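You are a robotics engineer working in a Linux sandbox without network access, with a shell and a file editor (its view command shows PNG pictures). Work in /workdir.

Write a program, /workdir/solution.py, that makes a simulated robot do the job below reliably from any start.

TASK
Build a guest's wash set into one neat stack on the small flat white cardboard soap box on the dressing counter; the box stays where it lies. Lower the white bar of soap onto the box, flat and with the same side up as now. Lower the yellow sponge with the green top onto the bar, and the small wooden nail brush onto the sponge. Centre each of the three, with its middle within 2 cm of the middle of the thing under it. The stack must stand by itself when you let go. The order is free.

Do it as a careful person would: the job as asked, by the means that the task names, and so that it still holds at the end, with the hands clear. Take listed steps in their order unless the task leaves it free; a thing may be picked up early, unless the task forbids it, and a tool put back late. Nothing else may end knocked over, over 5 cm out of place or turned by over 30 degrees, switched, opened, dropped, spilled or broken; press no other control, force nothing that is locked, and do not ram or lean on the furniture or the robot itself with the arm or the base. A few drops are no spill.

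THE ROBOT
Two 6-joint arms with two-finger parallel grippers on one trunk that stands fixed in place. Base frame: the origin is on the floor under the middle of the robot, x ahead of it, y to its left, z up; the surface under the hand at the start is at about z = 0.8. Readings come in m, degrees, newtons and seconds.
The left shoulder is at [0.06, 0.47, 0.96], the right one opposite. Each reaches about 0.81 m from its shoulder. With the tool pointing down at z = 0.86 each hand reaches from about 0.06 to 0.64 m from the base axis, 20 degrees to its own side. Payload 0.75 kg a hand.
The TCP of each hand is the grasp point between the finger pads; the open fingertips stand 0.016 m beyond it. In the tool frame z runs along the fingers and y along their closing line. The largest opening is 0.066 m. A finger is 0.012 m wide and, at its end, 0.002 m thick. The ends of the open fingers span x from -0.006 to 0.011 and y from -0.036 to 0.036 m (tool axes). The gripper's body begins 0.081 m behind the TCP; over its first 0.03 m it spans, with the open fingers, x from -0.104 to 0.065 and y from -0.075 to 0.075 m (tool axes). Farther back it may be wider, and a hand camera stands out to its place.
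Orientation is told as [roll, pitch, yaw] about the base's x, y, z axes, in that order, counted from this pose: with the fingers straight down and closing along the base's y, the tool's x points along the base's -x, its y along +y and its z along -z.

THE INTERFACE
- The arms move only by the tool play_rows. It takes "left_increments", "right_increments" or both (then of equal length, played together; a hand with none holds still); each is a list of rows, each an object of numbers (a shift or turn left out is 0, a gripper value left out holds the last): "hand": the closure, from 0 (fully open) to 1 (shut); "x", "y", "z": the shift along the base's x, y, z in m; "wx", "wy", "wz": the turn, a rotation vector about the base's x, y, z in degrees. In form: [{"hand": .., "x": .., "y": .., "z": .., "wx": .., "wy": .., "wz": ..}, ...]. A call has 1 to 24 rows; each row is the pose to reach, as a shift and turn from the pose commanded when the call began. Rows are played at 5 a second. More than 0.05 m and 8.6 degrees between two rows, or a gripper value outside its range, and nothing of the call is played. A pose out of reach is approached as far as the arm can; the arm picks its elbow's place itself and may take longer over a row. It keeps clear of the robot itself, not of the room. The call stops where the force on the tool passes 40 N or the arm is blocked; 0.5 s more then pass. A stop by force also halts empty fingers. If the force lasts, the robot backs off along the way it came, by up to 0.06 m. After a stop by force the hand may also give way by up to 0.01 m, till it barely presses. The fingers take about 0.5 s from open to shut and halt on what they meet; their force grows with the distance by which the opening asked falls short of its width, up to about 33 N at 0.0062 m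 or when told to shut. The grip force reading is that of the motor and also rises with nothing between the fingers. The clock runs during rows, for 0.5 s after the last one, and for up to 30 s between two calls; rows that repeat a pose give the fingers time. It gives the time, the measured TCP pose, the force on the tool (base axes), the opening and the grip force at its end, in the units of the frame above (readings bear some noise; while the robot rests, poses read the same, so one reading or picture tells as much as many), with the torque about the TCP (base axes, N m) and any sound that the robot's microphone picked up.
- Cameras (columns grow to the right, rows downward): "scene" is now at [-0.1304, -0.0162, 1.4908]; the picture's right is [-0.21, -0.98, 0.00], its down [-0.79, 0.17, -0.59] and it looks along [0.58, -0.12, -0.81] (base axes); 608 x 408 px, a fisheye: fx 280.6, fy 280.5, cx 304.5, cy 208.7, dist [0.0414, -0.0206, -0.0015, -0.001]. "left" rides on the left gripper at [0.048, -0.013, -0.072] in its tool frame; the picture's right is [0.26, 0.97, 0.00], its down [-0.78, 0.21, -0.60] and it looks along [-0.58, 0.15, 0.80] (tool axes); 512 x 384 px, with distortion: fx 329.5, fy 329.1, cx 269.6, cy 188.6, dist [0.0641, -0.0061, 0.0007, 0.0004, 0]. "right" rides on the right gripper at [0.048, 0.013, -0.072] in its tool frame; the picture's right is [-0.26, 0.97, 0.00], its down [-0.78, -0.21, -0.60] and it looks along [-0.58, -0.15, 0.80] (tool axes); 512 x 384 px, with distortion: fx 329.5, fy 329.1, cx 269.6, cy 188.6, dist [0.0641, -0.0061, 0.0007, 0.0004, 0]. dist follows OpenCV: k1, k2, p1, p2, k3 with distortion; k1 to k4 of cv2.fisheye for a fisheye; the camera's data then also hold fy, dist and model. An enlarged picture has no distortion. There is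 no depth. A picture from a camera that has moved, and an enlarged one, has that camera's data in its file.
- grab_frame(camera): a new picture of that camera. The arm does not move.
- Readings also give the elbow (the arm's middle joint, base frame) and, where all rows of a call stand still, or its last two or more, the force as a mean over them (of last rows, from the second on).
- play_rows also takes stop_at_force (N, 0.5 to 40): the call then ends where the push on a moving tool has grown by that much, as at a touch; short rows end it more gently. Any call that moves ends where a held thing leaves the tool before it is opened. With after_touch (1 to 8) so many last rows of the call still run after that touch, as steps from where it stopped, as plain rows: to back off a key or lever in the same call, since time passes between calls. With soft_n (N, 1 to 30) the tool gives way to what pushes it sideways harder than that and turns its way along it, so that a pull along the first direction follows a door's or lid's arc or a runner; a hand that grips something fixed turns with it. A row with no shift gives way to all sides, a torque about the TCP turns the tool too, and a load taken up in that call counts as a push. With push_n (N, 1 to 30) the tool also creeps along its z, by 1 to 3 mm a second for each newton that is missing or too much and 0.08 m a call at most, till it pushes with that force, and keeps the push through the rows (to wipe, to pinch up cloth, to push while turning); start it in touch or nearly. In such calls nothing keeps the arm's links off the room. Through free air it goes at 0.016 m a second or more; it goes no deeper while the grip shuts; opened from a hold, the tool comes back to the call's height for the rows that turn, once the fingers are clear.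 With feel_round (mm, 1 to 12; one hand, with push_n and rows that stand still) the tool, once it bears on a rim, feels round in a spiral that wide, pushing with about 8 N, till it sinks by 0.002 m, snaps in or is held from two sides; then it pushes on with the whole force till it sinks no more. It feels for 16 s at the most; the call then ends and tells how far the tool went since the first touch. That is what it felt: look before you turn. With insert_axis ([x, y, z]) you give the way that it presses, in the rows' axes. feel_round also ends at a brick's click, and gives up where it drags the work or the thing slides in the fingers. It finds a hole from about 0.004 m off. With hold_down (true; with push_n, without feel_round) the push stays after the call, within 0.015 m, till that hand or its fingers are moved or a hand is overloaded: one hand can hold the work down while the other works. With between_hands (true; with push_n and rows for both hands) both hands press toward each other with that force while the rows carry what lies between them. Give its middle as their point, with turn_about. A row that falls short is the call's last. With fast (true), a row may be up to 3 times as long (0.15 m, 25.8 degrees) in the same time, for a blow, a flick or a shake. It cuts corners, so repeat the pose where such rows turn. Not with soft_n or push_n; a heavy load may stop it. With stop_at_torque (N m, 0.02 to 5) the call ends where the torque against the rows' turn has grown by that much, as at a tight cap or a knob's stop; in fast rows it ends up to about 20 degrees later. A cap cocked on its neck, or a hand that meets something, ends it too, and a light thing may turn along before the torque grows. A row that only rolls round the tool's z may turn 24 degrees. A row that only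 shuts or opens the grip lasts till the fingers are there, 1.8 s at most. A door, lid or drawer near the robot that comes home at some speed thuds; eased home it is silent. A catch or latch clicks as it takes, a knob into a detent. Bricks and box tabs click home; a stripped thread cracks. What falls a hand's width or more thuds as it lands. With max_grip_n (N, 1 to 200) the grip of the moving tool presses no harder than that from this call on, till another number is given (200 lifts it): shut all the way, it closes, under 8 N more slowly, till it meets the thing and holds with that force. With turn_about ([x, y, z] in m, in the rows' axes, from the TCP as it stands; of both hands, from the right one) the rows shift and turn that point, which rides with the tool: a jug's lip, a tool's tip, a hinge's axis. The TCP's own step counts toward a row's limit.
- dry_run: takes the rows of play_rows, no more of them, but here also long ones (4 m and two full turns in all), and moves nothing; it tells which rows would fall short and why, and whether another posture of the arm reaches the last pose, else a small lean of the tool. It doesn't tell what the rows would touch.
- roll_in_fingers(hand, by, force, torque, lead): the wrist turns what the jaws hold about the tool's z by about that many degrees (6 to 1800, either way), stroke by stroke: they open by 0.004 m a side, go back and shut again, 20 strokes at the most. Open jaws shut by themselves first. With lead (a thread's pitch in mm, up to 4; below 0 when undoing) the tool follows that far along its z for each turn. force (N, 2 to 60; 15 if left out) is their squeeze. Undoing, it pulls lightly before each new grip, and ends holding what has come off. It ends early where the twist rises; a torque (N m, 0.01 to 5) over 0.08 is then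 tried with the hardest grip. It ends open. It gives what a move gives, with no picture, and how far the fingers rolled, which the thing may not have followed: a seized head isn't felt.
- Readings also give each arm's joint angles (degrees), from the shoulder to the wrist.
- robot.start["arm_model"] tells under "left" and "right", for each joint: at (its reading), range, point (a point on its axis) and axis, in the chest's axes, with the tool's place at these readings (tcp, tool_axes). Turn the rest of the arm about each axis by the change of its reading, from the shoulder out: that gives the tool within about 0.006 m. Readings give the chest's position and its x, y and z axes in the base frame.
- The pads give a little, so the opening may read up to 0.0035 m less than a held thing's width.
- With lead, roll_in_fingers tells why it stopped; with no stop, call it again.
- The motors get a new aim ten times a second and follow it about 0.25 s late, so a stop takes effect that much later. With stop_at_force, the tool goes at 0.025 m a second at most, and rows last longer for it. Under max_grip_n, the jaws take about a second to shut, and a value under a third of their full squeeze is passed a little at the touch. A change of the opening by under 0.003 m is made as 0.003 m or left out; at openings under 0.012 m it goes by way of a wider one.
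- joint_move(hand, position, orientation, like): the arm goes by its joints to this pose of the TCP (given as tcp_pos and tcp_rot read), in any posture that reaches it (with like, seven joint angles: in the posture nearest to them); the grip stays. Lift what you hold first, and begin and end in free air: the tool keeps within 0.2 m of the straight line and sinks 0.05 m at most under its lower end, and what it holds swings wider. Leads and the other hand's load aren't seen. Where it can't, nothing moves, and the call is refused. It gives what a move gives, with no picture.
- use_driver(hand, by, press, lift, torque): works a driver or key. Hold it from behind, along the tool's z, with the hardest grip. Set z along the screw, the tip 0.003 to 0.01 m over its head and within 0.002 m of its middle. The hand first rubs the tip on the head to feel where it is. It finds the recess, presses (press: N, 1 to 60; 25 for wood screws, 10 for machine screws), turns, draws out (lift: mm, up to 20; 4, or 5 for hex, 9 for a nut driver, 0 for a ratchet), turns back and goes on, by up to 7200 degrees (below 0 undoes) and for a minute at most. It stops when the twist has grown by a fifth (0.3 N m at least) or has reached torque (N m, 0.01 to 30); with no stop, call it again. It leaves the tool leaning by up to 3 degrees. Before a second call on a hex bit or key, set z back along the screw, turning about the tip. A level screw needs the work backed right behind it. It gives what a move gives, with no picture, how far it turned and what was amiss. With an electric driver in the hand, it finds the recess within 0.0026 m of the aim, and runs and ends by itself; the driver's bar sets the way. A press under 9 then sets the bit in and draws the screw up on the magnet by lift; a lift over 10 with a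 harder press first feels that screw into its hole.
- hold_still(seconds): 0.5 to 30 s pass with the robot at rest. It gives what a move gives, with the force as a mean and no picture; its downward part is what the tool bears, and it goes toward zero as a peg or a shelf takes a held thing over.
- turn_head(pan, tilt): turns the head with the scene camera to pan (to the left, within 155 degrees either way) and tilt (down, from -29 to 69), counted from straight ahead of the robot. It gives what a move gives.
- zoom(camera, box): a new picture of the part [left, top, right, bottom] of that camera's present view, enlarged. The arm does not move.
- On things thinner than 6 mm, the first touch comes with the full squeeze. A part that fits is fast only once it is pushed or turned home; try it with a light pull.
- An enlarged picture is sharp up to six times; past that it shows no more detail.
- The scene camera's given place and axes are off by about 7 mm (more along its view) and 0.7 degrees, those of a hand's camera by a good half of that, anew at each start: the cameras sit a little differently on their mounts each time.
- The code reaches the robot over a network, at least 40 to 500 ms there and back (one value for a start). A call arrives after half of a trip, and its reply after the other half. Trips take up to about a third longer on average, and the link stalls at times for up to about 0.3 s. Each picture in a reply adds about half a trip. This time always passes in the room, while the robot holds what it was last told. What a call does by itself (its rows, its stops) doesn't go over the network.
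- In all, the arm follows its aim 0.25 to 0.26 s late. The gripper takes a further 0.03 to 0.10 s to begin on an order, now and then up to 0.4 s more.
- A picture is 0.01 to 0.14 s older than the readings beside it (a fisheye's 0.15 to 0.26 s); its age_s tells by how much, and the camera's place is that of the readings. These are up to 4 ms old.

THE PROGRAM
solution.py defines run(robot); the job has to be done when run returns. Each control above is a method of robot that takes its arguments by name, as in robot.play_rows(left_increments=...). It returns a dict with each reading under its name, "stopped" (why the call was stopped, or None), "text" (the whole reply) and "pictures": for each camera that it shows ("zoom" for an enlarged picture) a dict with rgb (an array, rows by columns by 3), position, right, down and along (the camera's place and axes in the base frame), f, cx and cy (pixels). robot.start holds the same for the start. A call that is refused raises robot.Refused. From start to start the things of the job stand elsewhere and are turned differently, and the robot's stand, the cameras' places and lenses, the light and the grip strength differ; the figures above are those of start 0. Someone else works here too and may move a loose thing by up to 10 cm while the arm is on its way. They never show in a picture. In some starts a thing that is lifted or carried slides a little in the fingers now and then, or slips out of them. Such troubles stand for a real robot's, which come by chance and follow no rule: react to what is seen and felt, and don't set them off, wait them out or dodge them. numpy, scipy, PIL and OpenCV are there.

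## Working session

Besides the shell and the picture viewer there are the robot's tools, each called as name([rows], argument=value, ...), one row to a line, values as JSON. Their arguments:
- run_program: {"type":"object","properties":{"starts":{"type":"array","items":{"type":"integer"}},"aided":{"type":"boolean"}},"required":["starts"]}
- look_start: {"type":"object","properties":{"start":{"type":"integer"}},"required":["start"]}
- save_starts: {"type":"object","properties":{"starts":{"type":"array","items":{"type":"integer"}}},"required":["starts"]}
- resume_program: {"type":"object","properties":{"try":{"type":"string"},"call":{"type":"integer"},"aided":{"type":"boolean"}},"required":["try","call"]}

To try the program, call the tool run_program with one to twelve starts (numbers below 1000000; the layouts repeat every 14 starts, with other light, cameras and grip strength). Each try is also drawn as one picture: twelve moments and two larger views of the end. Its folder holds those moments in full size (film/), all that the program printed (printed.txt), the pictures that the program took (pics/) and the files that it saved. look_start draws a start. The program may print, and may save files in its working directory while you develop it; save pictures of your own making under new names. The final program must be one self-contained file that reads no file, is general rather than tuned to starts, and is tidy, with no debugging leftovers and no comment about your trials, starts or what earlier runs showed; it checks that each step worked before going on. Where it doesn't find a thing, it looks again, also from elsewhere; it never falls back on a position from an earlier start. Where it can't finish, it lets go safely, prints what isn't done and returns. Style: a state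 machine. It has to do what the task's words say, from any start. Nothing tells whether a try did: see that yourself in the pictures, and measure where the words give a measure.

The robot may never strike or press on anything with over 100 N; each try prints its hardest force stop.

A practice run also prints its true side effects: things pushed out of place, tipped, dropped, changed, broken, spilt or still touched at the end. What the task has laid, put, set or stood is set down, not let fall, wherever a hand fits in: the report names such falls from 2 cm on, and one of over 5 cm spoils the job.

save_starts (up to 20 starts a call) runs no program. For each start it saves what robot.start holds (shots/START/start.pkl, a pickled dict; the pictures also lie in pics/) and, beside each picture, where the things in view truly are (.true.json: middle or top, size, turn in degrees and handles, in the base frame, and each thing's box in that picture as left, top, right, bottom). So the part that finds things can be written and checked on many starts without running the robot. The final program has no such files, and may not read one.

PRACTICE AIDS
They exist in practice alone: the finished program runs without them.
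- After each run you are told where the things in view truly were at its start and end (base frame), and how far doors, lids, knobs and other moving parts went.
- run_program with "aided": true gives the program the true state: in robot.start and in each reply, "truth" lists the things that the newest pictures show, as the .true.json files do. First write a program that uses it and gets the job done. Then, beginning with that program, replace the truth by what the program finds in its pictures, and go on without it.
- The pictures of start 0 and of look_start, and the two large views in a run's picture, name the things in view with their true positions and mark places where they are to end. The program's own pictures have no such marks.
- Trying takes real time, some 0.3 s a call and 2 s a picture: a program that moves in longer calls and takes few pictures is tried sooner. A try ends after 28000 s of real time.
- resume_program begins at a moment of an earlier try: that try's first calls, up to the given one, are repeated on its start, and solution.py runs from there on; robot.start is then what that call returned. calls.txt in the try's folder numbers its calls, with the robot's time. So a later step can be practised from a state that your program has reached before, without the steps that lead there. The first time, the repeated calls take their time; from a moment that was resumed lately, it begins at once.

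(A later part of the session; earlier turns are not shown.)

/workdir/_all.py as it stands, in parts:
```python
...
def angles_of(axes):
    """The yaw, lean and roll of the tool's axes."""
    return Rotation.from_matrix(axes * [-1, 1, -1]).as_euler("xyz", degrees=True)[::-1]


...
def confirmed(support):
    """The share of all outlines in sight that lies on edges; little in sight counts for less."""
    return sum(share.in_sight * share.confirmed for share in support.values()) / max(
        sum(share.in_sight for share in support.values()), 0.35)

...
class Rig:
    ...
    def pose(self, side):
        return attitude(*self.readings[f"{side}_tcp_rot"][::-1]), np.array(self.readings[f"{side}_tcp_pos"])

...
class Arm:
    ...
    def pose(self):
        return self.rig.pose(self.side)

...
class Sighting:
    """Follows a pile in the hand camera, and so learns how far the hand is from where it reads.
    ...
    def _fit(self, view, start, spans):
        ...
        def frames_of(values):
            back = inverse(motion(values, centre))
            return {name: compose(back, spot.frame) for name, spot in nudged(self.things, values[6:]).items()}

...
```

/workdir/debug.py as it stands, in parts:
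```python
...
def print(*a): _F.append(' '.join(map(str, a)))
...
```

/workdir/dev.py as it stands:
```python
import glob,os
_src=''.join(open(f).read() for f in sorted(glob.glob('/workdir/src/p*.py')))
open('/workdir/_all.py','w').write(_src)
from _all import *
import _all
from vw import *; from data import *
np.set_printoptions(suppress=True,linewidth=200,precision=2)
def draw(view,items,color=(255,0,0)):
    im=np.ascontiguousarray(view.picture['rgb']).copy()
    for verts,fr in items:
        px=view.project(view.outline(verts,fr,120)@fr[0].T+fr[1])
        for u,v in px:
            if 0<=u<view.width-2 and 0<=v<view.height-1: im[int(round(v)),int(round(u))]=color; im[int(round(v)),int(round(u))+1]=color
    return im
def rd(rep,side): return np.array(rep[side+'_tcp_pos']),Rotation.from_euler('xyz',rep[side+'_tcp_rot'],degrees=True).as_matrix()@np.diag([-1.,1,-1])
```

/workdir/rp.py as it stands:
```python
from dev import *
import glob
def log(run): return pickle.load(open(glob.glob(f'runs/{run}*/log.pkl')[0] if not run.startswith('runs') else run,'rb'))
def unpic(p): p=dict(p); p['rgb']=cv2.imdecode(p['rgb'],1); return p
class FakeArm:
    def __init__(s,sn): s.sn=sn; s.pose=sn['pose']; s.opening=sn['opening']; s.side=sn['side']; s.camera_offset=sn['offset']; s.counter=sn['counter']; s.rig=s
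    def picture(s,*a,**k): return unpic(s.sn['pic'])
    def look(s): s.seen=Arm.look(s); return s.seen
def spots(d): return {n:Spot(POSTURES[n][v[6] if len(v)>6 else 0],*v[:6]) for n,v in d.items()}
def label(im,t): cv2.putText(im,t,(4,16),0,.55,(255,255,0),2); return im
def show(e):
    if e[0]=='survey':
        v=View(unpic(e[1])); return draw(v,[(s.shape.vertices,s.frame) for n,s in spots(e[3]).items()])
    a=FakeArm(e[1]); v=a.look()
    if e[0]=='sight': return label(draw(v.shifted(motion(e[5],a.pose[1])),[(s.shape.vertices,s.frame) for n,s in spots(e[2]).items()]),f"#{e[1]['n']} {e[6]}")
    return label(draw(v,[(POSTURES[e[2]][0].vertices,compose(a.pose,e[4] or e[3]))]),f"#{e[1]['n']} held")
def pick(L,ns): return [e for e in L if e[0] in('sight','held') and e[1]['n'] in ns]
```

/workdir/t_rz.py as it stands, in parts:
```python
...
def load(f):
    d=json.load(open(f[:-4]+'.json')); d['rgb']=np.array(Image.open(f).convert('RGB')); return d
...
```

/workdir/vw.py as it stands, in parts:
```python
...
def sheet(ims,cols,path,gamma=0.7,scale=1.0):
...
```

```bash
cd /workdir && ls runs | tail -20; grep -v '^   #' runs/029_start74/log.txt | grep -n -E 'MOVE|seen|@|^[A-Z]' | cut -c1-330 | head -70
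```

```text
027_start68
027_start69
027_start74
027_start75
027_start80
027_start81
027_start82
027_start83
027_start86
027_start87
028_start60
028_start67
028_start74
028_start87
029_start55
029_start58
029_start60
029_start64
029_start67
029_start74
5:   seen box(520,131,800,y150,p0) soap(530,31,800,y1,p0) sponge(475,257,800,y1,p0) brush(426,-96,800,y1,p0) | true soap(518,18,815,y0,t0) box(507,116,817,y149,t0) sponge(467,239,816,y180,t+0) brush(416,-106,817,y0,t0)
8: MOVE soap left 0 35 c10 (530,31,800,y1) (520,131,834,y-20)
23:   seen box(519,131,800,y150,p0) soap(519,131,834,y-20,p0) sponge(475,257,800,y1,p0) brush(426,-96,800,y1,p0) | true soap(507,118,849,y-21,t0) box(507,116,817,y149,t0) sponge(467,239,816,y180,t+0) brush(416,-106,817,y0,t0)
26: MOVE sponge left 45 13 c1 (475,257,800,y1) (519,131,864,y160)
39: @ F9 45 w13 t+4 rel (-6,-4,-2) STACK before (-5,-1,31) after (-11,-5,29) t+5 soap (0,0,0)
42:   seen box(521,131,800,y-31,p0) soap(521,131,834,y159,p0) sponge(525,142,864,y-22,p0) brush(426,-96,800,y1,p0) | true soap(507,118,849,y-21,t0) box(507,116,817,y149,t0) sponge(515,127,878,y-24,t+5) brush(416,-106,817,y0,t0)
44: MOVE sponge left -45 13 c4 (525,142,864,y-22) (430,260,800,y-90)
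55: @ F9 -45 w22 t+5 rel (-7,1,-2) 
58:   seen box(519,131,800,y-31,p0) soap(519,131,834,y159,p0) sponge(424,265,800,y87,p0) brush(426,-96,800,y1,p0) | true soap(507,118,849,y-21,t0) box(507,116,817,y149,t0) sponge(417,248,816,y-94,t+0) brush(416,-106,817,y0,t0)
61: MOVE sponge left -45 13 c1 (424,265,800,y87) (519,131,864,y159)
74: @ F14 -45 w14 t+3 rel (-1,-0,-3) STACK before (10,-3,33) after (8,-3,30) t+5 soap (1,-0,0)
77:   seen box(520,131,800,y152,p0) soap(520,131,834,y-18,p0) sponge(517,141,864,y-15,p0) brush(426,-96,800,y1,p0) | true soap(507,118,849,y-21,t0) box(507,116,817,y149,t0) sponge(506,126,879,y164,t+5) brush(416,-106,817,y0,t0)
79: MOVE sponge left -45 13 c4 (517,141,864,y-15) (430,260,800,y-90)
90: @ F14 -45 w12 t+5 rel (-7,-1,-2) 
93:   seen box(519,131,800,y150,p0) soap(519,131,834,y-20,p0) sponge(423,262,800,y92,p0) brush(426,-96,800,y1,p0) | true soap(507,118,849,y-21,t0) box(507,116,817,y149,t0) sponge(416,245,816,y91,t+0) brush(416,-106,817,y0,t0)
96: MOVE sponge left -45 13 c1 (423,262,800,y92) (519,131,864,y160)
98:AIM: the soap has moved
102:   seen box(519,131,800,y149,p0) soap(519,131,834,y-21,p0) sponge(423,262,800,y92,p0) brush(426,-96,800,y1,p0) | true soap(507,118,849,y-21,t0) box(507,116,817,y149,t0) sponge(416,245,816,y91,t+0) brush(416,-106,817,y0,t0)
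105: MOVE sponge left -45 13 c1 (423,262,800,y92) (519,131,864,y159)
118: @ F9 -45 w23 t+3 rel (-3,-1,-2) STACK before (9,-2,32) after (6,-3,30) t+6 soap (0,0,0)
121:   seen box(520,130,800,y151,p0) soap(520,130,834,y-19,p0) sponge(518,140,864,y165,p0) brush(426,-96,800,y1,p0) | true soap(507,118,849,y-21,t0) box(507,116,817,y149,t0) sponge(507,125,879,y165,t+6) brush(416,-106,817,y0,t0)
123: MOVE sponge left -45 13 c4 (518,140,864,y165) (430,260,800,y90)
134: @ F9 -45 w16 t+13 rel (-11,2,-8) 
137:   seen box(519,131,800,y149,p0) soap(519,131,834,y-21,p0) sponge(418,260,800,y85,p0) brush(426,-96,800,y1,p0) | true soap(507,117,849,y-20,t0) box(507,116,817,y149,t0) sponge(412,243,816,y-96,t+0) brush(416,-106,817,y0,t0)
140: MOVE sponge left -45 13 c1 (418,260,800,y85) (519,131,864,y159)
142:AIM: the soap has moved
146:   seen box(519,131,800,y149,p0) soap(519,131,834,y-21,p0) sponge(418,260,800,y85,p0) brush(426,-96,800,y1,p0) | true soap(507,117,849,y-20,t0) box(507,116,817,y149,t0) sponge(412,243,816,y-96,t+0) brush(416,-106,817,y0,t0)
149: MOVE sponge left -45 13 c1 (418,260,800,y85) (519,131,864,y159)
151:AIM: the soap has moved
155:   seen box(519,131,800,y149,p0) soap(519,131,834,y-21,p0) sponge(418,260,800,y85,p0) brush(426,-96,800,y1,p0) | true soap(507,117,849,y-20,t0) box(507,116,817,y149,t0) sponge(412,243,816,y-96,t+0) brush(416,-106,817,y0,t0)
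158: MOVE soap left 0 35 c14 (519,131,834,y-21) (430,20,800,y0)
163:CARRY: a move was stopped: stopped in row 9 (left hand): the held thing left the tool; the commanded pose is now the measured one
167:   seen box(521,132,800,y151,p0) soap(494,68,800,y156,p0) sponge(418,260,800,y85,p0) brush(426,-96,800,y1,p0) | true soap(483,55,815,y-23,t0) box(508,116,817,y150,t0) sponge(412,243,816,y-96,t+0) brush(416,-106,817,y0,t0)
170: MOVE soap-SHOVE left 0 35 c23 (494,68,800,y156) (384,116,800,y156)
175:   seen box(497,144,800,y-35,p0) soap(416,108,800,y145,p0) sponge(418,260,800,y85,p0) brush(426,-96,800,y1,p0) | true soap(407,96,815,y-35,t0) box(485,129,817,y146,t0) sponge(412,243,816,y-96,t+0) brush(416,-106,817,y0,t0)
178: MOVE soap left 0 0 c15 (416,108,800,y145) (497,144,834,y145)
193:   seen box(503,149,800,y-37,p0) soap(503,149,834,y143,p0) sponge(418,260,800,y85,p0) brush(426,-96,800,y1,p0) | true soap(490,135,849,y-32,t0) box(492,136,817,y141,t0) sponge(412,243,816,y-96,t+0) brush(416,-106,817,y0,t0)
196: MOVE sponge left -45 13 c1 (418,260,800,y85) (503,149,864,y143)
209: @ F14 -45 w14 t+1 rel (-4,-0,-1) STACK before (11,-0,32) after (6,-0,31) t+4 soap (1,-0,0)
212:   seen box(503,150,800,y-38,p0) soap(503,150,834,y142,p0) sponge(499,156,864,y155,p0) brush(426,-96,800,y1,p0) | true soap(490,135,849,y-32,t0) box(492,136,817,y141,t0) sponge(489,141,880,y155,t+4) brush(416,-106,817,y0,t0)
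214: MOVE sponge left -45 13 c4 (499,156,864,y155) (430,290,800,y90)
225: @ F14 -45 w13 t+3 rel (-6,1,-1) 
228:   seen box(503,149,800,y-38,p0) soap(503,149,834,y142,p0) sponge(422,296,800,y84,p0) brush(426,-96,800,y1,p0) | true soap(490,135,849,y-32,t0) box(492,136,817,y141,t0) sponge(416,278,816,y-97,t+0) brush(416,-106,817,y0,t0)
231: MOVE sponge left -45 13 c1 (422,296,800,y84) (503,149,864,y142)
244: @ F22 -45 w12 t+5 rel (-4,1,-1) STACK before (9,-1,32) after (5,0,31) t+3 soap (0,0,0)
247:   seen box(503,150,800,y-40,p0) soap(503,150,834,y140,p0) sponge(499,155,864,y151,p0) brush(426,-96,800,y1,p0) | true soap(490,135,849,y-32,t0) box(492,136,817,y141,t0) sponge(489,140,880,y149,t+3) brush(416,-106,817,y0,t0)
249: MOVE sponge left 45 13 c4 (499,155,864,y151) (430,290,800,y-90)
260: @ F22 45 w7 t+0 rel (-2,1,-1) 
263:   seen box(503,149,800,y-38,p0) soap(503,149,834,y142,p0) sponge(422,303,800,y85,p0) brush(426,-96,800,y1,p0) | true soap(490,135,849,y-32,t0) box(492,136,817,y141,t0) sponge(416,286,816,y-96,t+0) brush(416,-106,817,y0,t0)
```

```bash
cd /workdir && grep -n -B8 'AIM: the soap' runs/029_start74/log.txt | cut -c1-200; sed -n 1,60p t_v.py
```

```text
160-   stack soap(-1,2,32,y10,t0)
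161- PLAN #360 t 472.0
162- MOVE sponge left -45 13 c1 (423,262,800,y92) (519,131,864,y160)
163- AIM #360 t 472.0
164-   #363 soap [0.98] t [ 9.1  5.  -8.2] w [ 5.5 -1.3  0.4] z 965
165-   #365 soap [0.97] t [ 8.9  4.9 -9.3] w [ 5.6 -0.7  0.2] z 953
166-   #367 soap [0.99] t [ 8.3  4.5 -9.7] w [ 5.7 -0.4 -0. ] z 936
167-   #369 soap [0.4] t [ 8.3  4.5 -9.7] w [ 5.7 -0.4 -0. ] z 913
168:AIM: the soap has moved
--
233-   stack soap(-0,1,32,y11,t0)
234- PLAN #506 t 670.2
235- MOVE sponge left -45 13 c1 (418,260,800,y85) (519,131,864,y159)
236- AIM #506 t 670.2
237-   #509 soap [0.98] t [ 9.7  5.4 -8.7] w [ 5.5 -1.  -0.1] z 964
238-   #511 soap [0.98] t [ 9.5  5.7 -9.2] w [ 5.5 -0.5 -0.2] z 954
239-   #513 soap [1.0] t [ 8.9  5.4 -9.5] w [ 5.5 -0.  -0.5] z 937
240-   #515 soap [0.4] t [ 8.9  5.4 -9.5] w [ 5.5 -0.  -0.5] z 914
241:AIM: the soap has moved
--
247- PLAN #523 t 700.1
248- MOVE sponge left -45 13 c1 (418,260,800,y85) (519,131,864,y159)
249- AIM #523 t 700.1
250-   #525 soap [0.97] t [11.5  6.2 -8.6] w [ 5.  -0.1 -0.4] z 964
251-   #527 soap [0.99] t [10.7  6.3 -9. ] w [ 5.1  0.1 -0.5] z 954
252-   #529 soap [1.0] t [10.   5.6 -9.1] w [ 5.   0.5 -0.7] z 938
253-   #531 soap [0.57] t [10.4  5.1 -8.5] w [ 5.   0.5 -0.6] z 916
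254-   #533 soap [0.48] t [10.4  5.1 -8.5] w [ 5.   0.5 -0.6] z 917
255:AIM: the soap has moved
from rp import *
import sys
ims=[]
for a in sys.argv[1:]:
    r,ns=a.split(':'); L=log(r)
    for n in map(int,ns.split(',')):
        e=min([e for e in L if e[0] in('sight','pic')],key=lambda e:abs(e[1]['n']-n))
        ar=FakeArm(e[1]); v=ar.look()
        if e[0]=='sight': im=draw(v.shifted(motion(e[5],ar.pose[1])),[(s.shape.vertices,s.frame) for k,s in spots(e[2]).items()])
        else: im=draw(v,[(POSTURES[e[2]][0].vertices,compose(ar.pose,e[3]))]) if e[3] is not None else v.picture['rgb'].copy()
        ims.append(label(im,f"{r[-2:]} #{e[1]['n']} {e[0]}"))
sheet(ims,3,'v/a.png',gamma=0.8,scale=0.8)
```

```bash
cd /workdir && grep -n -B8 -A6 -E '^(APPROACH|GRASP)' runs/029_start60/log.txt | cut -c1-300; grep -v '^   #' runs/029_start64/log.txt | grep -E 'MOVE|seen|@|^[A-Z]' | cut -c1-330 | head -12
```

```text
9- AIM #8 t 11.5
10-   #11 box [0.99, 0.58] t [ -4.7 -10.6   3. ] w [ 6.  -1.3 -1.5] z 912
11-   #13 box [0.97] t [-5.7 -9.9  2.3] w [ 6.1 -1.1 -1.7] z 899
12-   #15 box [0.99] t [-6.  -9.5  1.9] w [ 5.8 -0.7 -2. ] z 882
13-   #17 box [0.94] t [-6.  -9.4  1.6] w [ 5.8 -0.7 -2.1] z 880
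14-   #19 box [0.94] t [-5.8 -9.   1.5] w [ 5.7 -0.7 -2.2] z 871
15- APPROACH #25 t 34.6
16-   #28 soap [] t [0. 0. 0.] w [ 5.8 -0.7  0. ] z 898
17:APPROACH: the soap is not where it was
18- RECOVER #28 t 38.8
19- RETREAT #36 t 49.0
20- SURVEY #38 t 55.1
21-   seen box(503,119,800,y149,p0) soap(452,25,800,y-1,p0) sponge(463,241,800,y1,p0) brush(411,-102,800,y0,p0) | true soap(457,23,815,y-2,t0) box(507,116,817,y149,t0) sponge(467,239,816,y180,t+0) brush(416,-106,817,y0,t0)
22-   stack 
23- PLAN #40 t 56.3
--
454-   #1005 sponge [0.98] t [-4.4 -1.7  5.4] w [ 4.3 -2.7  0.9] z 929
455-   #1007 sponge [0.98] t [-4.  -1.3  6.8] w [ 4.3 -2.7  0.8] z 928
456-   #1009 sponge [0.98] t [-3.9 -1.1  7.7] w [ 4.3 -2.7  0.8] z 926
457-   #1011 sponge [0.98] t [-3.3  0.1  7.5] w [ 4.3 -2.7  0.7] z 914
458-   #1013 sponge [1.0] t [-2.5  1.1  7.4] w [ 4.3 -2.7  0.8] z 902
459-   #1015 sponge [1.0] t [-1.7  1.4  7.3] w [ 4.3 -2.7  1.1] z 894
460-   #1017 sponge [1.0] t [-1.1  1.6  6.6] w [ 4.3 -2.7  1.3] z 886
461- GRASP #1017 t 1308.1
462:GRASP: the fingers do not close on the sponge
463- RECOVER #1019 t 1322.8
464- RETREAT #1026 t 1331.7
465- SURVEY #1028 t 1337.2
466-   seen box(504,119,800,y149,p0) soap(504,119,834,y-21,p0) sponge(512,132,864,y164,p0) brush(411,-102,800,y-0,p0) | true soap(508,118,849,y-20,t0) box(507,116,817,y149,t0) sponge(520,131,877,y163,t+6) brush(416,-106,817,y0,t0)
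467-   stack soap(0,2,32,y11,t0) sponge(7,16,28,y3,t+6)
   seen box(504,111,800,y90,p0) soap(497,-22,800,y-0,p0) sponge(411,198,800,y0,p0) brush(330,-9,800,y-1,p0) | true soap(493,-20,815,y0,t0) box(500,110,817,y-90,t0) sponge(409,195,816,y180,t+0) brush(331,-7,817,y0,t0)
 MOVE soap right 0 28 c7 (497,-22,800,y-0) (355,80,800,y90)
   seen box(504,111,800,y90,p0) soap(349,84,800,y88,p0) sponge(411,198,800,y0,p0) brush(330,-9,800,y-1,p0) | true soap(349,85,815,y90,t0) box(500,110,817,y-90,t0) sponge(409,195,816,y180,t+0) brush(331,-7,817,y0,t0)
 MOVE soap left 0 20 c2 (349,84,800,y88) (504,111,834,y90)
   seen box(504,111,800,y89,p0) soap(503,100,834,y90,p0) sponge(411,198,800,y0,p0) brush(330,-9,800,y-1,p0) | true soap(498,100,849,y92,t0) box(500,110,817,y-90,t0) sponge(409,195,816,y180,t+0) brush(331,-7,817,y0,t0)
 MOVE sponge left 45 13 c8 (411,198,800,y0) (503,100,864,y-110)
 @ F9 45 w14 t+6 rel (-2,0,-5) STACK before (-6,2,36) after (-8,2,31) t+0 soap (0,0,0)
   seen box(504,111,800,y90,p0) soap(503,100,834,y90,p0) sponge(503,93,864,y-109,p0) brush(330,-9,800,y-1,p0) | true soap(498,100,849,y92,t0) box(500,110,817,y-90,t0) sponge(500,92,880,y-109,t+0) brush(331,-7,817,y0,t0)
 MOVE sponge left 45 13 c12 (503,93,864,y-109) (370,200,800,y90)
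 @ F9 45 w21 t+6 rel (-6,1,-3) 
   seen box(504,111,800,y90,p0) soap(503,100,834,y90,p0) sponge(365,209,800,y95,p0) brush(330,-9,800,y-1,p0) | true soap(498,100,849,y92,t0) box(500,110,817,y-90,t0) sponge(364,205,816,y95,t+0) brush(331,-7,817,y0,t0)
 MOVE sponge left 45 13 c8 (365,209,800,y95) (503,100,864,y-110)
```

```bash
cd /workdir && cat rp.py | head -50; python t_v.py 029_start74:367,369,513,515,531,533 2>&1 | tail -3
```

```text
from dev import *
import glob
def log(run): return pickle.load(open(glob.glob(f'runs/{run}*/log.pkl')[0] if not run.startswith('runs') else run,'rb'))
def unpic(p): p=dict(p); p['rgb']=cv2.imdecode(p['rgb'],1); return p
class FakeArm:
    def __init__(s,sn): s.sn=sn; s.pose=sn['pose']; s.opening=sn['opening']; s.side=sn['side']; s.camera_offset=sn['offset']; s.counter=sn['counter']; s.rig=s
    def picture(s,*a,**k): return unpic(s.sn['pic'])
    def look(s): s.seen=Arm.look(s); return s.seen
def spots(d): return {n:Spot(POSTURES[n][v[6] if len(v)>6 else 0],*v[:6]) for n,v in d.items()}
def label(im,t): cv2.putText(im,t,(4,16),0,.55,(255,255,0),2); return im
def show(e):
    if e[0]=='survey':
        v=View(unpic(e[1])); return draw(v,[(s.shape.vertices,s.frame) for n,s in spots(e[3]).items()])
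    a=FakeArm(e[1]); v=a.look()
    if e[0]=='sight': return label(draw(v.shifted(motion(e[5],a.pose[1])),[(s.shape.vertices,s.frame) for n,s in spots(e[2]).items()]),f"#{e[1]['n']} {e[6]}")
    return label(draw(v,[(POSTURES[e[2]][0].vertices,compose(a.pose,e[4] or e[3]))]),f"#{e[1]['n']} held")
def pick(L,ns): return [e for e in L if e[0] in('sight','held') and e[1]['n'] in ns]
```

View /workdir/v/a.png

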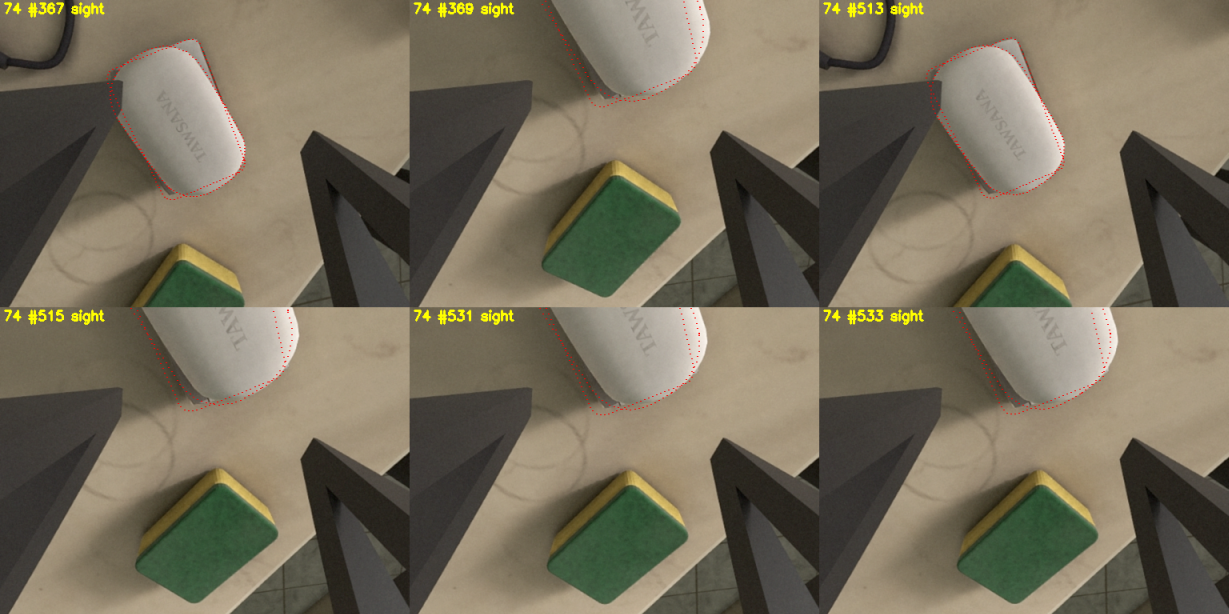

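```bash
cd /workdir && grep -n -A32 'MOVE soap left 0 20' runs/029_start64/log.txt | cut -c1-200 | head -45; python - <<'E'
from rp import *
L=log('029_start60')
for e in L:
    if e[0]=='call' and 1016<=e[1]<=1020: print(e[1],e[2],e[3].get('max_grip_n'),e[4]['left_gripper_width'],e[4]['left_grip_force'],e[6]['sponge'])
E
sed -n 440,454p runs/029_start60/log.txt | cut -c1-300
```

```text
36: MOVE soap left 0 20 c2 (349,84,800,y88) (504,111,834,y90)
37- AIM #76 t 111.9
38-   #79 box [1.0, 0.54, 0.93] t [ 4.8 -0.  -1.9] w [ 1.6 -1.1 -2.2] z 926
39-   #81 box [1.0] t [ 3.8 -1.  -2.2] w [ 1.9 -1.3 -2.3] z 914
40-   #83 box [0.99] t [ 2.4 -2.5 -3.2] w [ 2.2 -1.2 -2.6] z 892
41-   #85 box [0.96] t [ 3.  -2.1 -3.2] w [ 2.2 -1.2 -2.7] z 884
42-   #87 box [0.99] t [ 3.  -1.9 -3.5] w [ 2.2 -1.2 -2.7] z 878
43- APPROACH #93 t 136.6
44-   #96 soap [0.97] t [-1.6 -5.4 -6.2] w [ 3.1 -1.4 -3.6] z 893
45-   #98 soap [0.97] t [-2.  -6.  -6.5] w [ 3.5 -1.5 -3.8] z 900
46-   #100 soap [0.98] t [-4.9 -6.5 -6.9] w [ 3.6 -1.9 -4. ] z 884
47-   #102 soap [1.0] t [-3.4 -6.2 -6. ] w [ 3.6 -1.9 -4.1] z 876
48-   #104 soap [1.0] t [-3.6 -6.3 -6.1] w [ 3.6 -1.9 -4.1] z 869
49-   #106 soap [1.0] t [-4.1 -6.3 -5.6] w [ 3.6 -1.9 -4.2] z 861
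50-   #108 soap [1.0] t [-4.1 -6.3 -5.7] w [ 3.6 -1.9 -4.3] z 857
51-   #110 soap [0.98] t [-4.3 -5.9 -5.5] w [ 3.6 -1.9 -4.4] z 848
52-   #112 soap [0.95] t [-4.3 -5.9 -4.7] w [ 3.6 -1.9 -4.4] z 836
53-   #114 soap [0.92] t [-4.9 -5.7 -4.5] w [ 3.6 -1.9 -4.4] z 830
54- GRASP #114 t 158.2
55-   hand grasp #121 [-0.6  1.8  0. ] yaw 0 tilt 2 w 0.0532
56- CARRY #121 t 167.6
57-   hand carry #123 [ 0.2 -3.7 -3.8] yaw 5 tilt 20 w 0.0532
58- LOWER #123 t 171.1
59-   reseat True [ 0.3  9.9 -1.5]
60- RELEASE #144 t 196.7
61-   at [ 0.1 -0.5 -2.3] [ 0.2 -1.4  2.4]
62-   hand down #144 [-0.1 -2.8 -3.6] yaw 3 tilt 3 w 0.0526
63-   before soap(-10,0,32,y2,t3)
64- RETREAT #151 t 208.4
65- SURVEY #153 t 214.4
66-   seen box(504,111,800,y89,p0) soap(503,100,834,y90,p0) sponge(411,198,800,y0,p0) brush(330,-9,800,y-1,p0) | true soap(498,100,849,y92,t0) box(500,110,817,y-90,t0) sponge(409,195,816,y180,t+0) bru
67-   stack soap(-10,2,32,y2,t0)
68- PLAN #155 t 215.7
1016 play_rows None 0.066 0.0 (array([0.51, 0.12, 0.88]), np.float64(163.1785901099592), '+3')
1017 grab_frame None 0.066 0.0 (array([0.51, 0.12, 0.88]), np.float64(163.1785901099592), '+3')
1018 play_rows 14 0.001 33.0 (array([0.52, 0.13, 0.88]), np.float64(163.36119432957372), '+4')
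1019 play_rows None 0.066 0.2 (array([0.52, 0.13, 0.88]), np.float64(162.57013718233216), '+6')
1020 play_rows None 0.066 0.1 (array([0.52, 0.13, 0.88]), np.float64(162.57013718233216), '+6')
   at [ 0.2 -0.3 -1.5] [ 0.7 -3.   1.6]
   hand down #980 [-3.2 -1.1 -3.5] yaw 1 tilt +3 w 0.0142
   before soap(0,2,32,y11,t0) sponge(-5,5,32,y2,t+3)
 @ F14 -45 w14 t+3 rel (-1,-0,-1) STACK before (7,-0,32) after (5,-1,31) t+3 soap (0,0,0)
 RETREAT #989 t 1271.0
 SURVEY #990 t 1275.1
   seen box(503,118,800,y150,p0) soap(503,118,834,y-20,p0) sponge(500,124,864,y164,p0) brush(411,-102,800,y0,p0) | true soap(508,118,849,y-20,t0) box(507,116,817,y149,t0) sponge(506,123,880,y163,t+3) brush(416,-106,817,y0,t0)
   stack soap(0,2,32,y11,t0) sponge(-4,4,31,y3,t+3)
 MOVE sponge left 45 13 c5 (500,124,864,y164) (415,260,800,y-90)
 APPROACH #992 t 1276.2
   #997 sponge [0.99, 0.99, 0.64] t [-3.4 -6.4  8.2] w [ 4.1 -1.2  1.2] z 986
   #999 sponge [0.95] t [-4.8 -5.1  5.6] w [ 4.  -1.9  1. ] z 959
   #1001 sponge [0.94] t [-5.4 -5.5  5. ] w [ 4.4 -2.8  1. ] z 945
   #1003 sponge [0.98] t [-4.7 -2.2  4.5] w [ 4.3 -2.7  1. ] z 929
   #1005 sponge [0.98] t [-4.4 -1.7  5.4] w [ 4.3 -2.7  0.9] z 929
```

```bash
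cd /workdir && cat t_rz.py t_off.py t_reg.py; cat dev.py | head -40; grep -h 'slides in' runs/*/log.txt runs/*/printed.txt 2>/dev/null | grep -o 'the [a-z]* slides' | sort | uniq -c; nproc
```

```text
import sys,glob,json,numpy as np
from PIL import Image
from solution import *
import builtins
def load(f):
    d=json.load(open(f[:-4]+'.json')); d['rgb']=np.array(Image.open(f).convert('RGB')); return d
if __name__=='__main__':
    r=sys.argv[1]; pile={'box':Spot(BOX)}
    for a in sys.argv[2:]:
        n,k=a.split(':'); v=View(load(f'runs/{r}/pics/{n}_zoom.png'))
        while len(pile)<int(k): nm=LAYERS[len(pile)]; pile[nm]=next_spot(pile,POSTURES[nm][0])
        th=interpret(v,pile); pile={n:th[n] for n in LAYERS if n in th and (n=='box' or th[n].is_stacked)}
        builtins.print(n,' '.join(f"{n}({s.x*1e3:.0f},{s.y*1e3:.0f},{s.z*1e3:.0f},y{s.yaw:.0f})" for n,s in th.items()),[round(pile[a].distance(pile[b])*1e3) for a,b in zip(list(pile),list(pile)[1:])])
from rp import *
import sys
rows=[]
for f in sorted(sum([glob.glob(f'runs/{p}*/log.pkl') for p in sys.argv[1:]],[])):
    try: L=pickle.load(open(f,'rb'))
    except Exception as e: continue
    for k,e in enumerate(L):
        if e[0]!='survey' or len(e)<5: continue
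        T,R=e[4],e[3]
        if len(T)<4: continue
        h=1
        while h<4 and T[LAYERS[h]][0][2]>T[LAYERS[h-1]][0][2]+0.025 and np.linalg.norm((T[LAYERS[h]][0]-T[LAYERS[h-1]][0])[:2])<0.045: h+=1
        if h<2: continue
        out=[]
        for lo,up in zip(LAYERS[:h],LAYERS[1:h]):
            t=(T[up][0]-T[lo][0])[:2]*1e3
            s=(np.array(R[up][:2])-R[lo][:2])*1e3 if up in R and lo in R and R[up][2]>0.82 else np.array([np.nan]*2)
            out.append((t,s))
        rows.append((f.split('/')[1],k,h,out))
pickle.dump(rows,open('off.pkl','wb'))
for h in (2,3,4):
    for j in range(h-1):
        a=np.array([r[3][j] for r in rows if r[2]==h]); t=np.linalg.norm(a[:,0],axis=1); s=np.linalg.norm(a[:,1],axis=1); d=s-t; ok=np.isfinite(d)
        print('height',h,LAYERS[j+1],len(a),'missed',(~ok).sum(),'true pct',np.percentile(t,[50,80,90,97,100]).round(1),'dist err pct',np.percentile(d[ok],[0,3,10,50,90,97,100]).round(1),'vec err',np.percentile(np.linalg.norm(a[ok,1]-a[ok,0],axis=1),[50,90,97,100]).round(1),'bias',np.mean(a[ok,1]-a[ok,0],axis=0).round(1))
for r in rows:
    if any(np.linalg.norm(t)>12 or not np.linalg.norm(s)<13 for t,s in r[3]): print(r[0],r[1],' | '.join(f"true({t[0]:.0f},{t[1]:.0f}) est({s[0]:.0f},{s[1]:.0f})" for t,s in r[3]))
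from rp import *
import sys,glob
bad=0;n=0
for r in sys.argv[1:]:
  for f in sorted(glob.glob(f'runs/{r}*/log.pkl')):
    S=[e for e in log(f) if e[0]=='survey' and e[1].get('model')!='radial']
    for k in {0,len(S)-1}:
        e=S[k]; R=interpret(View(unpic(e[1])),spots(e[2])); T=e[4]; n+=1
        off=R['box'].point-T['box'][0] if 'box' in R else 0
        err={m:round(np.linalg.norm((s.point-T[m][0]-off)[:2])*1e3) for m,s in R.items()}
        if len(R)<4 or max(err.values())>6 or any(s.shape is not POSTURES[m][0] for m,s in R.items()): bad+=1; print(f[5:-8],k,err,[POSTURES[m].index(s.shape) for m,s in R.items()])
print(bad,'of',n)
import glob,os
_src=''.join(open(f).read() for f in sorted(glob.glob('/workdir/src/p*.py')))
open('/workdir/_all.py','w').write(_src)
from _all import *
import _all
from vw import *; from data import *
np.set_printoptions(suppress=True,linewidth=200,precision=2)
def draw(view,items,color=(255,0,0)):
    im=np.ascontiguousarray(view.picture['rgb']).copy()
    for verts,fr in items:
        px=view.project(view.outline(verts,fr,120)@fr[0].T+fr[1])
        for u,v in px:
            if 0<=u<view.width-2 and 0<=v<view.height-1: im[int(round(v)),int(round(u))]=color; im[int(round(v)),int(round(u))+1]=color
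    return im
def rd(rep,side): return np.array(rep[side+'_tcp_pos']),Rotation.from_euler('xyz',rep[side+'_tcp_rot'],degrees=True).as_matrix()@np.diag([-1.,1,-1])
     17 the sponge slides
2
```

```bash
cd /workdir && python t_off.py 01 02 2>&1 | cut -c1-200 | head -90
```

```text
height 2 soap 187 missed 38 true pct [ 2.2  3.   4.  11.4 28.6] dist err pct [-5.  -4.  -3.  -2.   2.1  5.4  7.7] vec err [2.2 4.  6.3 7.8] bias [-0.1 -0.4]
height 3 soap 116 missed 0 true pct [ 2.1  3.2 10.2 20.6 28.6] dist err pct [-28.6 -18.   -3.2  -1.4   0.4   2.2   5.7] vec err [ 2.   4.  18.4 28.6] bias [-0.8 -1.1]
height 3 sponge 116 missed 0 true pct [ 6.7 10.  10.2 20.3 22.4] dist err pct [-7.9 -3.9 -1.6  0.9  3.3  4.   6.4] vec err [ 2.3  4.6 14.7 22.8] bias [-1.4 -0.6]
height 4 soap 33 missed 0 true pct [ 2.2  3.1  3.2  5.2 10.8] dist err pct [-4.1 -3.2 -3.2 -2.2  1.   2.5  5.7] vec err [2.2 3.2 4.2 5.8] bias [-0.4 -0.1]
height 4 sponge 33 missed 0 true pct [ 6.1 10.4 11.6 12.6 23.1] dist err pct [-15.2  -3.7  -2.8   1.2   3.8   6.9   8. ] vec err [ 2.9  6.4  8.8 28.5] bias [-1.4 -0.5]
height 4 brush 33 missed 0 true pct [ 5.4  8.1 11.3 17.3 24.7] dist err pct [-20.9  -9.6  -2.9  -0.    2.4   2.9   3. ] vec err [ 1.9  4.4 10.1 28.1] bias [-0.6  0.4]
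016_start29 330 true(0,-1) est(-2,-2) | true(12,-1) est(9,-1) | true(-17,1) est(-14,1)
016_start29 375 true(-3,0) est(nan,nan)
016_start29 412 true(-3,0) est(nan,nan)
016_start29 415 true(-3,0) est(nan,nan)
016_start29 418 true(-3,0) est(nan,nan)
016_start29 421 true(-3,0) est(nan,nan)
016_start29 426 true(-3,0) est(nan,nan)
016_start29 439 true(-3,0) est(nan,nan)
016_start29 442 true(-3,0) est(nan,nan)
016_start29 445 true(-3,0) est(nan,nan)
016_start29 448 true(-3,0) est(nan,nan)
016_start29 452 true(-3,0) est(nan,nan)
016_start29 503 true(-3,0) est(nan,nan)
016_start29 506 true(-3,0) est(nan,nan)
016_start29 722 true(-3,0) est(nan,nan)
016_start29 725 true(-3,0) est(nan,nan)
016_start29 728 true(-3,0) est(nan,nan)
016_start29 731 true(-3,0) est(nan,nan)
016_start29 736 true(-3,0) est(nan,nan)
016_start29 786 true(-3,0) est(nan,nan)
016_start31 519 true(1,1) est(-3,2) | true(2,23) est(-7,-4) | true(-9,-23) est(3,2)
017_start33 169 true(0,-1) est(nan,nan)
017_start33 184 true(0,-1) est(nan,nan)
017_start33 222 true(0,-1) est(nan,nan)
017_start33 260 true(0,-1) est(nan,nan)
017_start33 275 true(0,-1) est(nan,nan)
017_start33 313 true(0,-1) est(nan,nan)
017_start33 327 true(0,-1) est(nan,nan)
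017_start33 343 true(0,-1) est(nan,nan)
017_start33 357 true(0,-1) est(nan,nan)
017_start33 372 true(0,-1) est(nan,nan)
017_start33 388 true(0,-1) est(nan,nan)
017_start33 403 true(0,-1) est(nan,nan)
017_start33 418 true(0,-1) est(nan,nan)
017_start33 433 true(0,-1) est(nan,nan)
017_start39 330 true(2,1) est(0,0) | true(7,10) est(8,10) | true(-1,-3) est(1,-2)
024_start41 356 true(17,23) est(0,0) | true(-10,20) est(-14,-1)
024_start41 402 true(17,23) est(0,0) | true(-10,20) est(-16,-1)
024_start41 448 true(17,23) est(0,0) | true(-10,20) est(-17,-1)
024_start41 497 true(17,23) est(0,0) | true(-10,20) est(-18,-1)
024_start41 562 true(17,23) est(nan,nan)
024_start41 601 true(17,23) est(nan,nan)
024_start41 641 true(17,23) est(nan,nan)
024_start41 658 true(17,23) est(nan,nan)
024_start41 675 true(17,23) est(nan,nan)
024_start41 895 true(-3,0) est(0,0) | true(-10,1) est(-15,1)
024_start41 972 true(-3,0) est(0,0) | true(-10,-1) est(-18,-2) | true(5,-3) est(8,-1)
024_start41 1044 true(-3,0) est(0,0) | true(-10,-1) est(-16,-1)
024_start41 1281 true(-3,0) est(0,0) | true(-7,5) est(-14,6) | true(2,4) est(4,3)
024_start43 349 true(2,-1) est(0,0) | true(-2,-3) est(-1,-4) | true(16,1) est(7,-1)
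024_start45 790 true(1,-1) est(0,0) | true(-10,-10) est(-7,-10)
025_start53 425 true(0,1) est(0,0) | true(-3,11) est(-4,12) | true(-2,-2) est(-2,-2)
028_start67 582 true(5,0) est(10,2) | true(-3,11) est(-9,10) | true(0,0) est(-1,1)
029_start55 431 true(-1,1) est(0,0) | true(-13,-7) est(-17,-6)
029_start60 1270 true(1,2) est(0,0) | true(12,13) est(7,13)
029_start67 263 true(1,2) est(0,0) | true(5,14) est(2,12)
029_start74 202 true(0,2) est(0,0) | true(8,9) est(4,11)
```

```bash
cd /workdir && cat t_z.py; python - <<'E'
from PIL import Image
ims=[Image.open(f'runs/027_start74/pics/{n}_zoom.png') for n in ('010','085')]
print(ims[0].size)
w,h=ims[0].size
o=Image.new('RGB',(w*2,h))
for i,m in enumerate(ims): o.paste(m,(i*w,0))
o.save('v/b.png')
E
```

```text
import sys,glob,json,numpy as np
from PIL import Image, ImageDraw
import solution as S
r=sys.argv[1]; c=np.array([float(sys.argv[2]),float(sys.argv[3]),840])/1e3; R=int(sys.argv[4]) if len(sys.argv)>4 else 170
tiles=[]
for f in sorted(glob.glob(f'runs/{r}/pics/*zoom.png')):
    im=Image.open(f).convert('RGB'); d=json.load(open(f[:-4]+'.json')); d['rgb']=np.array(im); x,y=S.View(d).project(c)
    t=im.crop((x-R,y-R*.8,x+R,y+R*.8)).resize((380,304),Image.LANCZOS); ImageDraw.Draw(t).text((4,4),f[-12:],fill=(255,0,0)); tiles.append(t)
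W=4; o=Image.new('RGB',(380*W,304*((len(tiles)+W-1)//W)))
for i,t in enumerate(tiles): o.paste(t,(380*(i%W),304*(i//W)))
o.save('v/z.png')
(608, 608)
```

View /workdir/v/b.png

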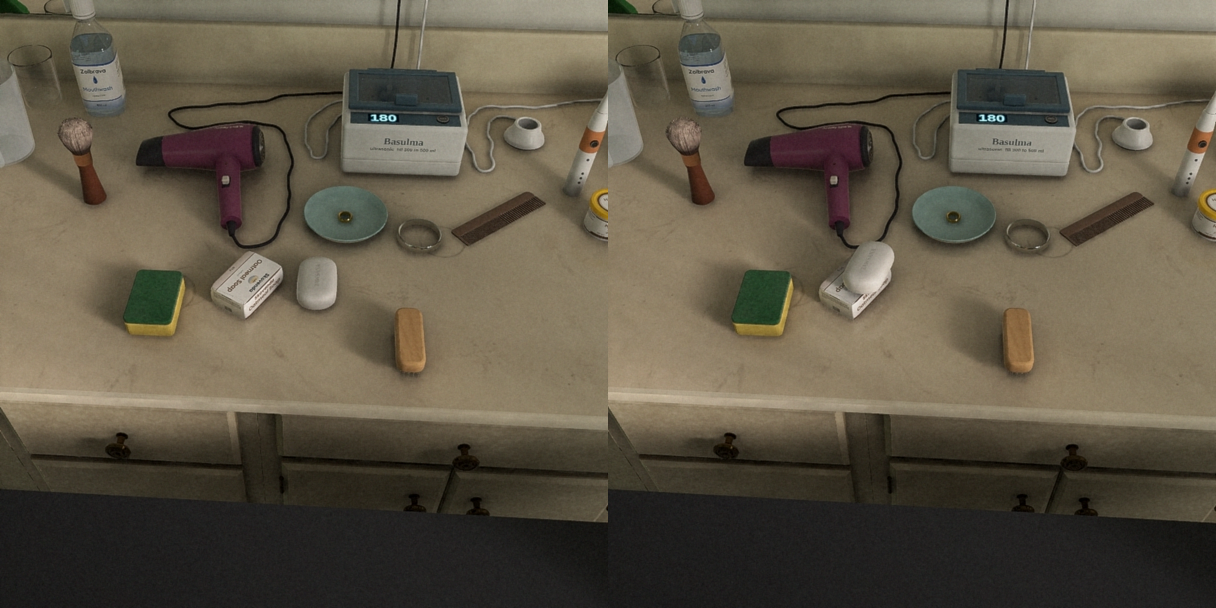

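```bash
cd /workdir && ls runs/027_start74/pics | head -14 | tr '\n' ' '; cat runs/027_start74/pics/010_zoom.json; echo; cat runs/027_start74/pics/*scene.json | head -c 900; echo; sed -n 1,14p runs/027_start74/calls.txt | cut -c1-200
```

```text
000_left.json 000_left.png 000_right.json 000_right.png 000_scene.json 000_scene.png 003_left.json 003_left.png 008_right.json 008_right.png 010_zoom.json 010_zoom.png 014_left.json 014_left.png {"position": [-0.1229, 0.006, 1.4989], "right": [0.0709, -0.9975, 0.0], "down": [-0.7403, -0.0526, -0.6702], "along": [0.6686, 0.0475, -0.7421], "f": 653.7, "cx": 302.5, "cy": 300.4, "age_s": 0.249}
{"position": [-0.1479, -0.0239, 1.4763], "right": [-0.3754, -0.9269, 0.0], "down": [-0.8421, 0.341, -0.4178], "along": [0.3872, -0.1568, -0.9085], "f": 280.6, "cx": 304.5, "cy": 208.7, "fy": 280.5, "dist": [0.0414, -0.0206, -0.0015, -0.001], "model": "fisheye", "age_s": 0.232}
1 3.6 s play_rows
2 4.5 s joint_move
3 4.7 s grab_frame
4 9.1 s play_rows
5 10.8 s play_rows
6 11.7 s joint_move
7 11.8 s grab_frame
8 13.5 s turn_head
9 13.7 s zoom
10 20.1 s play_rows
11 23.9 s play_rows
12 24.1 s grab_frame
13 25.7 s play_rows
14 25.9 s grab_frame
```

```bash
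cd /workdir && cat > t_fol.py <<'E'
from rp import *
import sys
for f in sorted(sum([glob.glob(f'runs/{p}*/log.pkl') for p in sys.argv[1:]],[])):
    try: L=pickle.load(open(f,'rb'))
    except Exception: continue
    S=[e for e in L if e[0]=='sight']
    for k,e in enumerate(S):
        if len(e)<7 or e[4][3]!='follow' or not e[6] or e[6][0]>=0.6: continue
        ar=FakeArm(e[1]); ar.usual_error=np.zeros(6); ar.tilt_spread=2
        th=spots(e[3]); s=Sighting(ar,{n:th[n] for n in e[2]},th); s.error,s.covariance,s.drift=e[4][:3]
        s.covariance=s.covariance+np.diag(s.drift**2); v=ar.look()
        a=s._fit(v,s.error,(14,8)); b=s._fit(v,s.error,(28,20,14,8))
        top=s.names[-1]; T=e[1]['truth']; T0=S[k-1][1]['truth']
        mv=np.linalg.norm(T[top][0]-T0[top][0])*1e3 if top in T else np.nan
        print(f[5:-8],e[1]['n'],top,len(s.names),'moved %.0f'%mv,'narrow %.2f wide %.2f'%(confirmed(a[3]),confirmed(b[3])),'shift',((b[0]-s.error)[:3]*1e3).round(1),'sight %.2f'%b[3][top].in_sight)
E
python t_fol.py 02 2>&1 | tail -50
```

```text
020_start33 322 soap 1 moved 0 narrow 0.58 wide 0.58 shift [0.1 0.9 0. ] sight 0.73
020_start33 324 soap 1 moved 0 narrow 0.57 wide 0.57 shift [-0.4  0.1  0. ] sight 0.64
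020_start33 326 soap 1 moved 0 narrow 0.53 wide 0.52 shift [-0.4  0.2  0.2] sight 0.64
020_start33 328 soap 1 moved 0 narrow 0.48 wide 0.48 shift [-0.4 -0.5  0.1] sight 0.69
020_start33 434 soap 1 moved 0 narrow 0.58 wide 0.58 shift [0.3 0.1 0.6] sight 1.00
020_start33 436 soap 1 moved 0 narrow 0.59 wide 0.59 shift [-0.3  0.2  0.1] sight 1.00
020_start33 438 soap 1 moved 4 narrow 0.53 wide 0.53 shift [-2.8  0.8 -0.2] sight 1.00
020_start33 440 soap 1 moved 8 narrow 0.39 wide 0.39 shift [-2.6  2.2 -2.5] sight 1.00
022_start39 41 brush 1 moved 5 narrow 0.43 wide 0.21 shift [ 0.3 -0.5 -3.6] sight 1.00
024_start41 320 brush 1 moved 0 narrow 0.57 wide 0.57 shift [-1.4  1.8 -0.2] sight 1.00
024_start41 322 brush 1 moved 0 narrow 0.77 wide 0.72 shift [-1.7  0.3 -3.2] sight 0.87
024_start41 358 brush 1 moved 0 narrow 0.41 wide 0.41 shift [ 0.3  1.  -0.1] sight 0.89
024_start41 495 soap 1 moved 0 narrow 0.41 wide 0.42 shift [-5.1 -4.7 -4.9] sight 1.00
024_start41 526 soap 1 moved 0 narrow 0.22 wide 0.48 shift [ -4.9  -9.2 -13.5] sight 1.00
025_start54 343 brush 1 moved 47 narrow 0.08 wide 0.08 shift [-0.3 -0.1  0. ] sight 1.00
025_start55 97 soap 1 moved 65 narrow 0.00 wide 0.00 shift [0. 0. 0.] sight 1.00
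028_start74 264 soap 2 moved 0 narrow 0.54 wide 0.96 shift [0.6 1.9 0.5] sight 0.48
029_start74 236 soap 2 moved 0 narrow 0.59 wide 0.58 shift [ 1.  -0.3  1.3] sight 0.50
029_start74 238 soap 2 moved 0 narrow 0.56 wide 0.56 shift [0.  0.2 0.3] sight 0.50
029_start74 369 soap 2 moved 0 narrow 0.40 wide 0.43 shift [-0.2 -0.4  1.1] sight 0.48
029_start74 385 soap 2 moved 0 narrow 0.53 wide 0.60 shift [ 0.3 -0.5  0.7] sight 0.48
029_start74 387 soap 2 moved 0 narrow 0.55 wide 0.45 shift [-0.3  0.   0.2] sight 0.48
029_start74 515 soap 2 moved 0 narrow 0.40 wide 0.38 shift [-0.4 -0.7  1.1] sight 0.48
029_start74 531 soap 2 moved 0 narrow 0.57 wide 0.57 shift [ 0.5 -0.5  0.6] sight 0.50
029_start74 533 soap 2 moved 0 narrow 0.48 wide 0.48 shift [0.4 0.5 0.1] sight 0.50
```

```bash
cd /workdir && cat > t_dbg.py <<'E'
from rp import *
import sys,_all
L=log('029_start74'); ims=[]
for n in (369,531):
    e=[e for e in L if e[0]=='sight' and e[1]['n']==n][0]
    ar=FakeArm(e[1]); ar.usual_error=np.zeros(6); ar.tilt_spread=2
    th=spots(e[3]); s=Sighting(ar,{n:th[n] for n in e[2]},th); s.error,s.covariance,s.drift=e[4][:3]
    s.covariance=s.covariance+np.diag(s.drift**2); v=ar.look()
    print(np.sqrt(np.diag(s.covariance)), angles_of(ar.pose[0]))
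    f0=_all.fit
    def f1(view,shapes,frames_of,mean,inf,spans,start=None):
        r=f0(view,shapes,frames_of,mean,inf,spans,start)
        print(spans,((start-mean)[:3]*1e3),((r[0]-mean)[:3]*1e3),(r[0]-mean)[3:6],(r[0][6:].reshape(-1,3)*[1e3,1e3,1]).round(1).tolist(),{k:(round(x.in_sight,2),round(x.confirmed,2)) for k,x in r[2].items()})
        ims.append(draw(view,[(shapes[k].vertices,fr) for k,fr in frames_of(r[0]).items()]))
        return r
    _all.fit=f1; s._fit(v,s.error,(14,8)); _all.fit=f0
    ims.append(np.uint8(np.dstack([v.maps['white']]*3)*255))
sheet(ims,3,'v/a.png',gamma=0.8,scale=0.9)
E
python t_dbg.py
```

```text
[0.   0.   0.   0.05 0.05 0.88] [115.6  16.2   4.1]
(14, 8) [0. 0. 0.] [0.86 1.69 0.6 ] [ 0.   0.  -0.1] [[-0.5, -1.0, 0.8], [-0.0, -0.0, 0.0], [2.2, -3.7, 0.8], [0.0, 0.0, 0.0]] {'box': (np.float64(0.16), np.float64(0.14)), 'soap': (np.float64(0.2), np.float64(0.56)), 'sponge': (np.float64(1.0), np.float64(0.97)), 'brush': (np.float64(0.0), np.float64(0.0))}
(5, 3, 3) [-0.81 -2.8   1.06] [-0.24 -0.39  1.14] [-0.    0.   -0.27] [[0.0, 0.0, 0.0], [-0.0, 0.0, -0.0], [1.1, -5.3, 0.8], [0.0, 0.0, 0.0]] {'box': (np.float64(0.04), np.float64(0.0)), 'soap': (np.float64(0.48), np.float64(0.44)), 'sponge': (np.float64(1.0), np.float64(0.98)), 'brush': (np.float64(0.0), np.float64(0.0))}
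[0.   0.   0.   0.05 0.05 0.89] [115.3  16.3   2.6]
(14, 8) [0. 0. 0.] [1.05 1.74 0.28] [0.   0.   0.16] [[0.0, -0.8, 0.7], [-0.0, -0.0, 0.0], [3.1, -2.8, 0.2], [0.0, 0.0, 0.0]] {'box': (np.float64(0.16), np.float64(0.36)), 'soap': (np.float64(0.2), np.float64(0.56)), 'sponge': (np.float64(1.0), np.float64(0.94)), 'brush': (np.float64(0.0), np.float64(0.0))}
(5, 3, 3) [-0.49 -2.37  0.63] [ 0.39 -0.49  0.66] [0.   0.   0.07] [[-0.1, -0.2, 0.1], [-0.0, 0.0, -0.0], [2.4, -4.7, -0.0], [0.0, 0.0, 0.0]] {'box': (np.float64(0.04), np.float64(0.0)), 'soap': (np.float64(0.5), np.float64(0.62)), 'sponge': (np.float64(1.0), np.float64(0.99)), 'brush': (np.float64(0.0), np.float64(0.0))}
```

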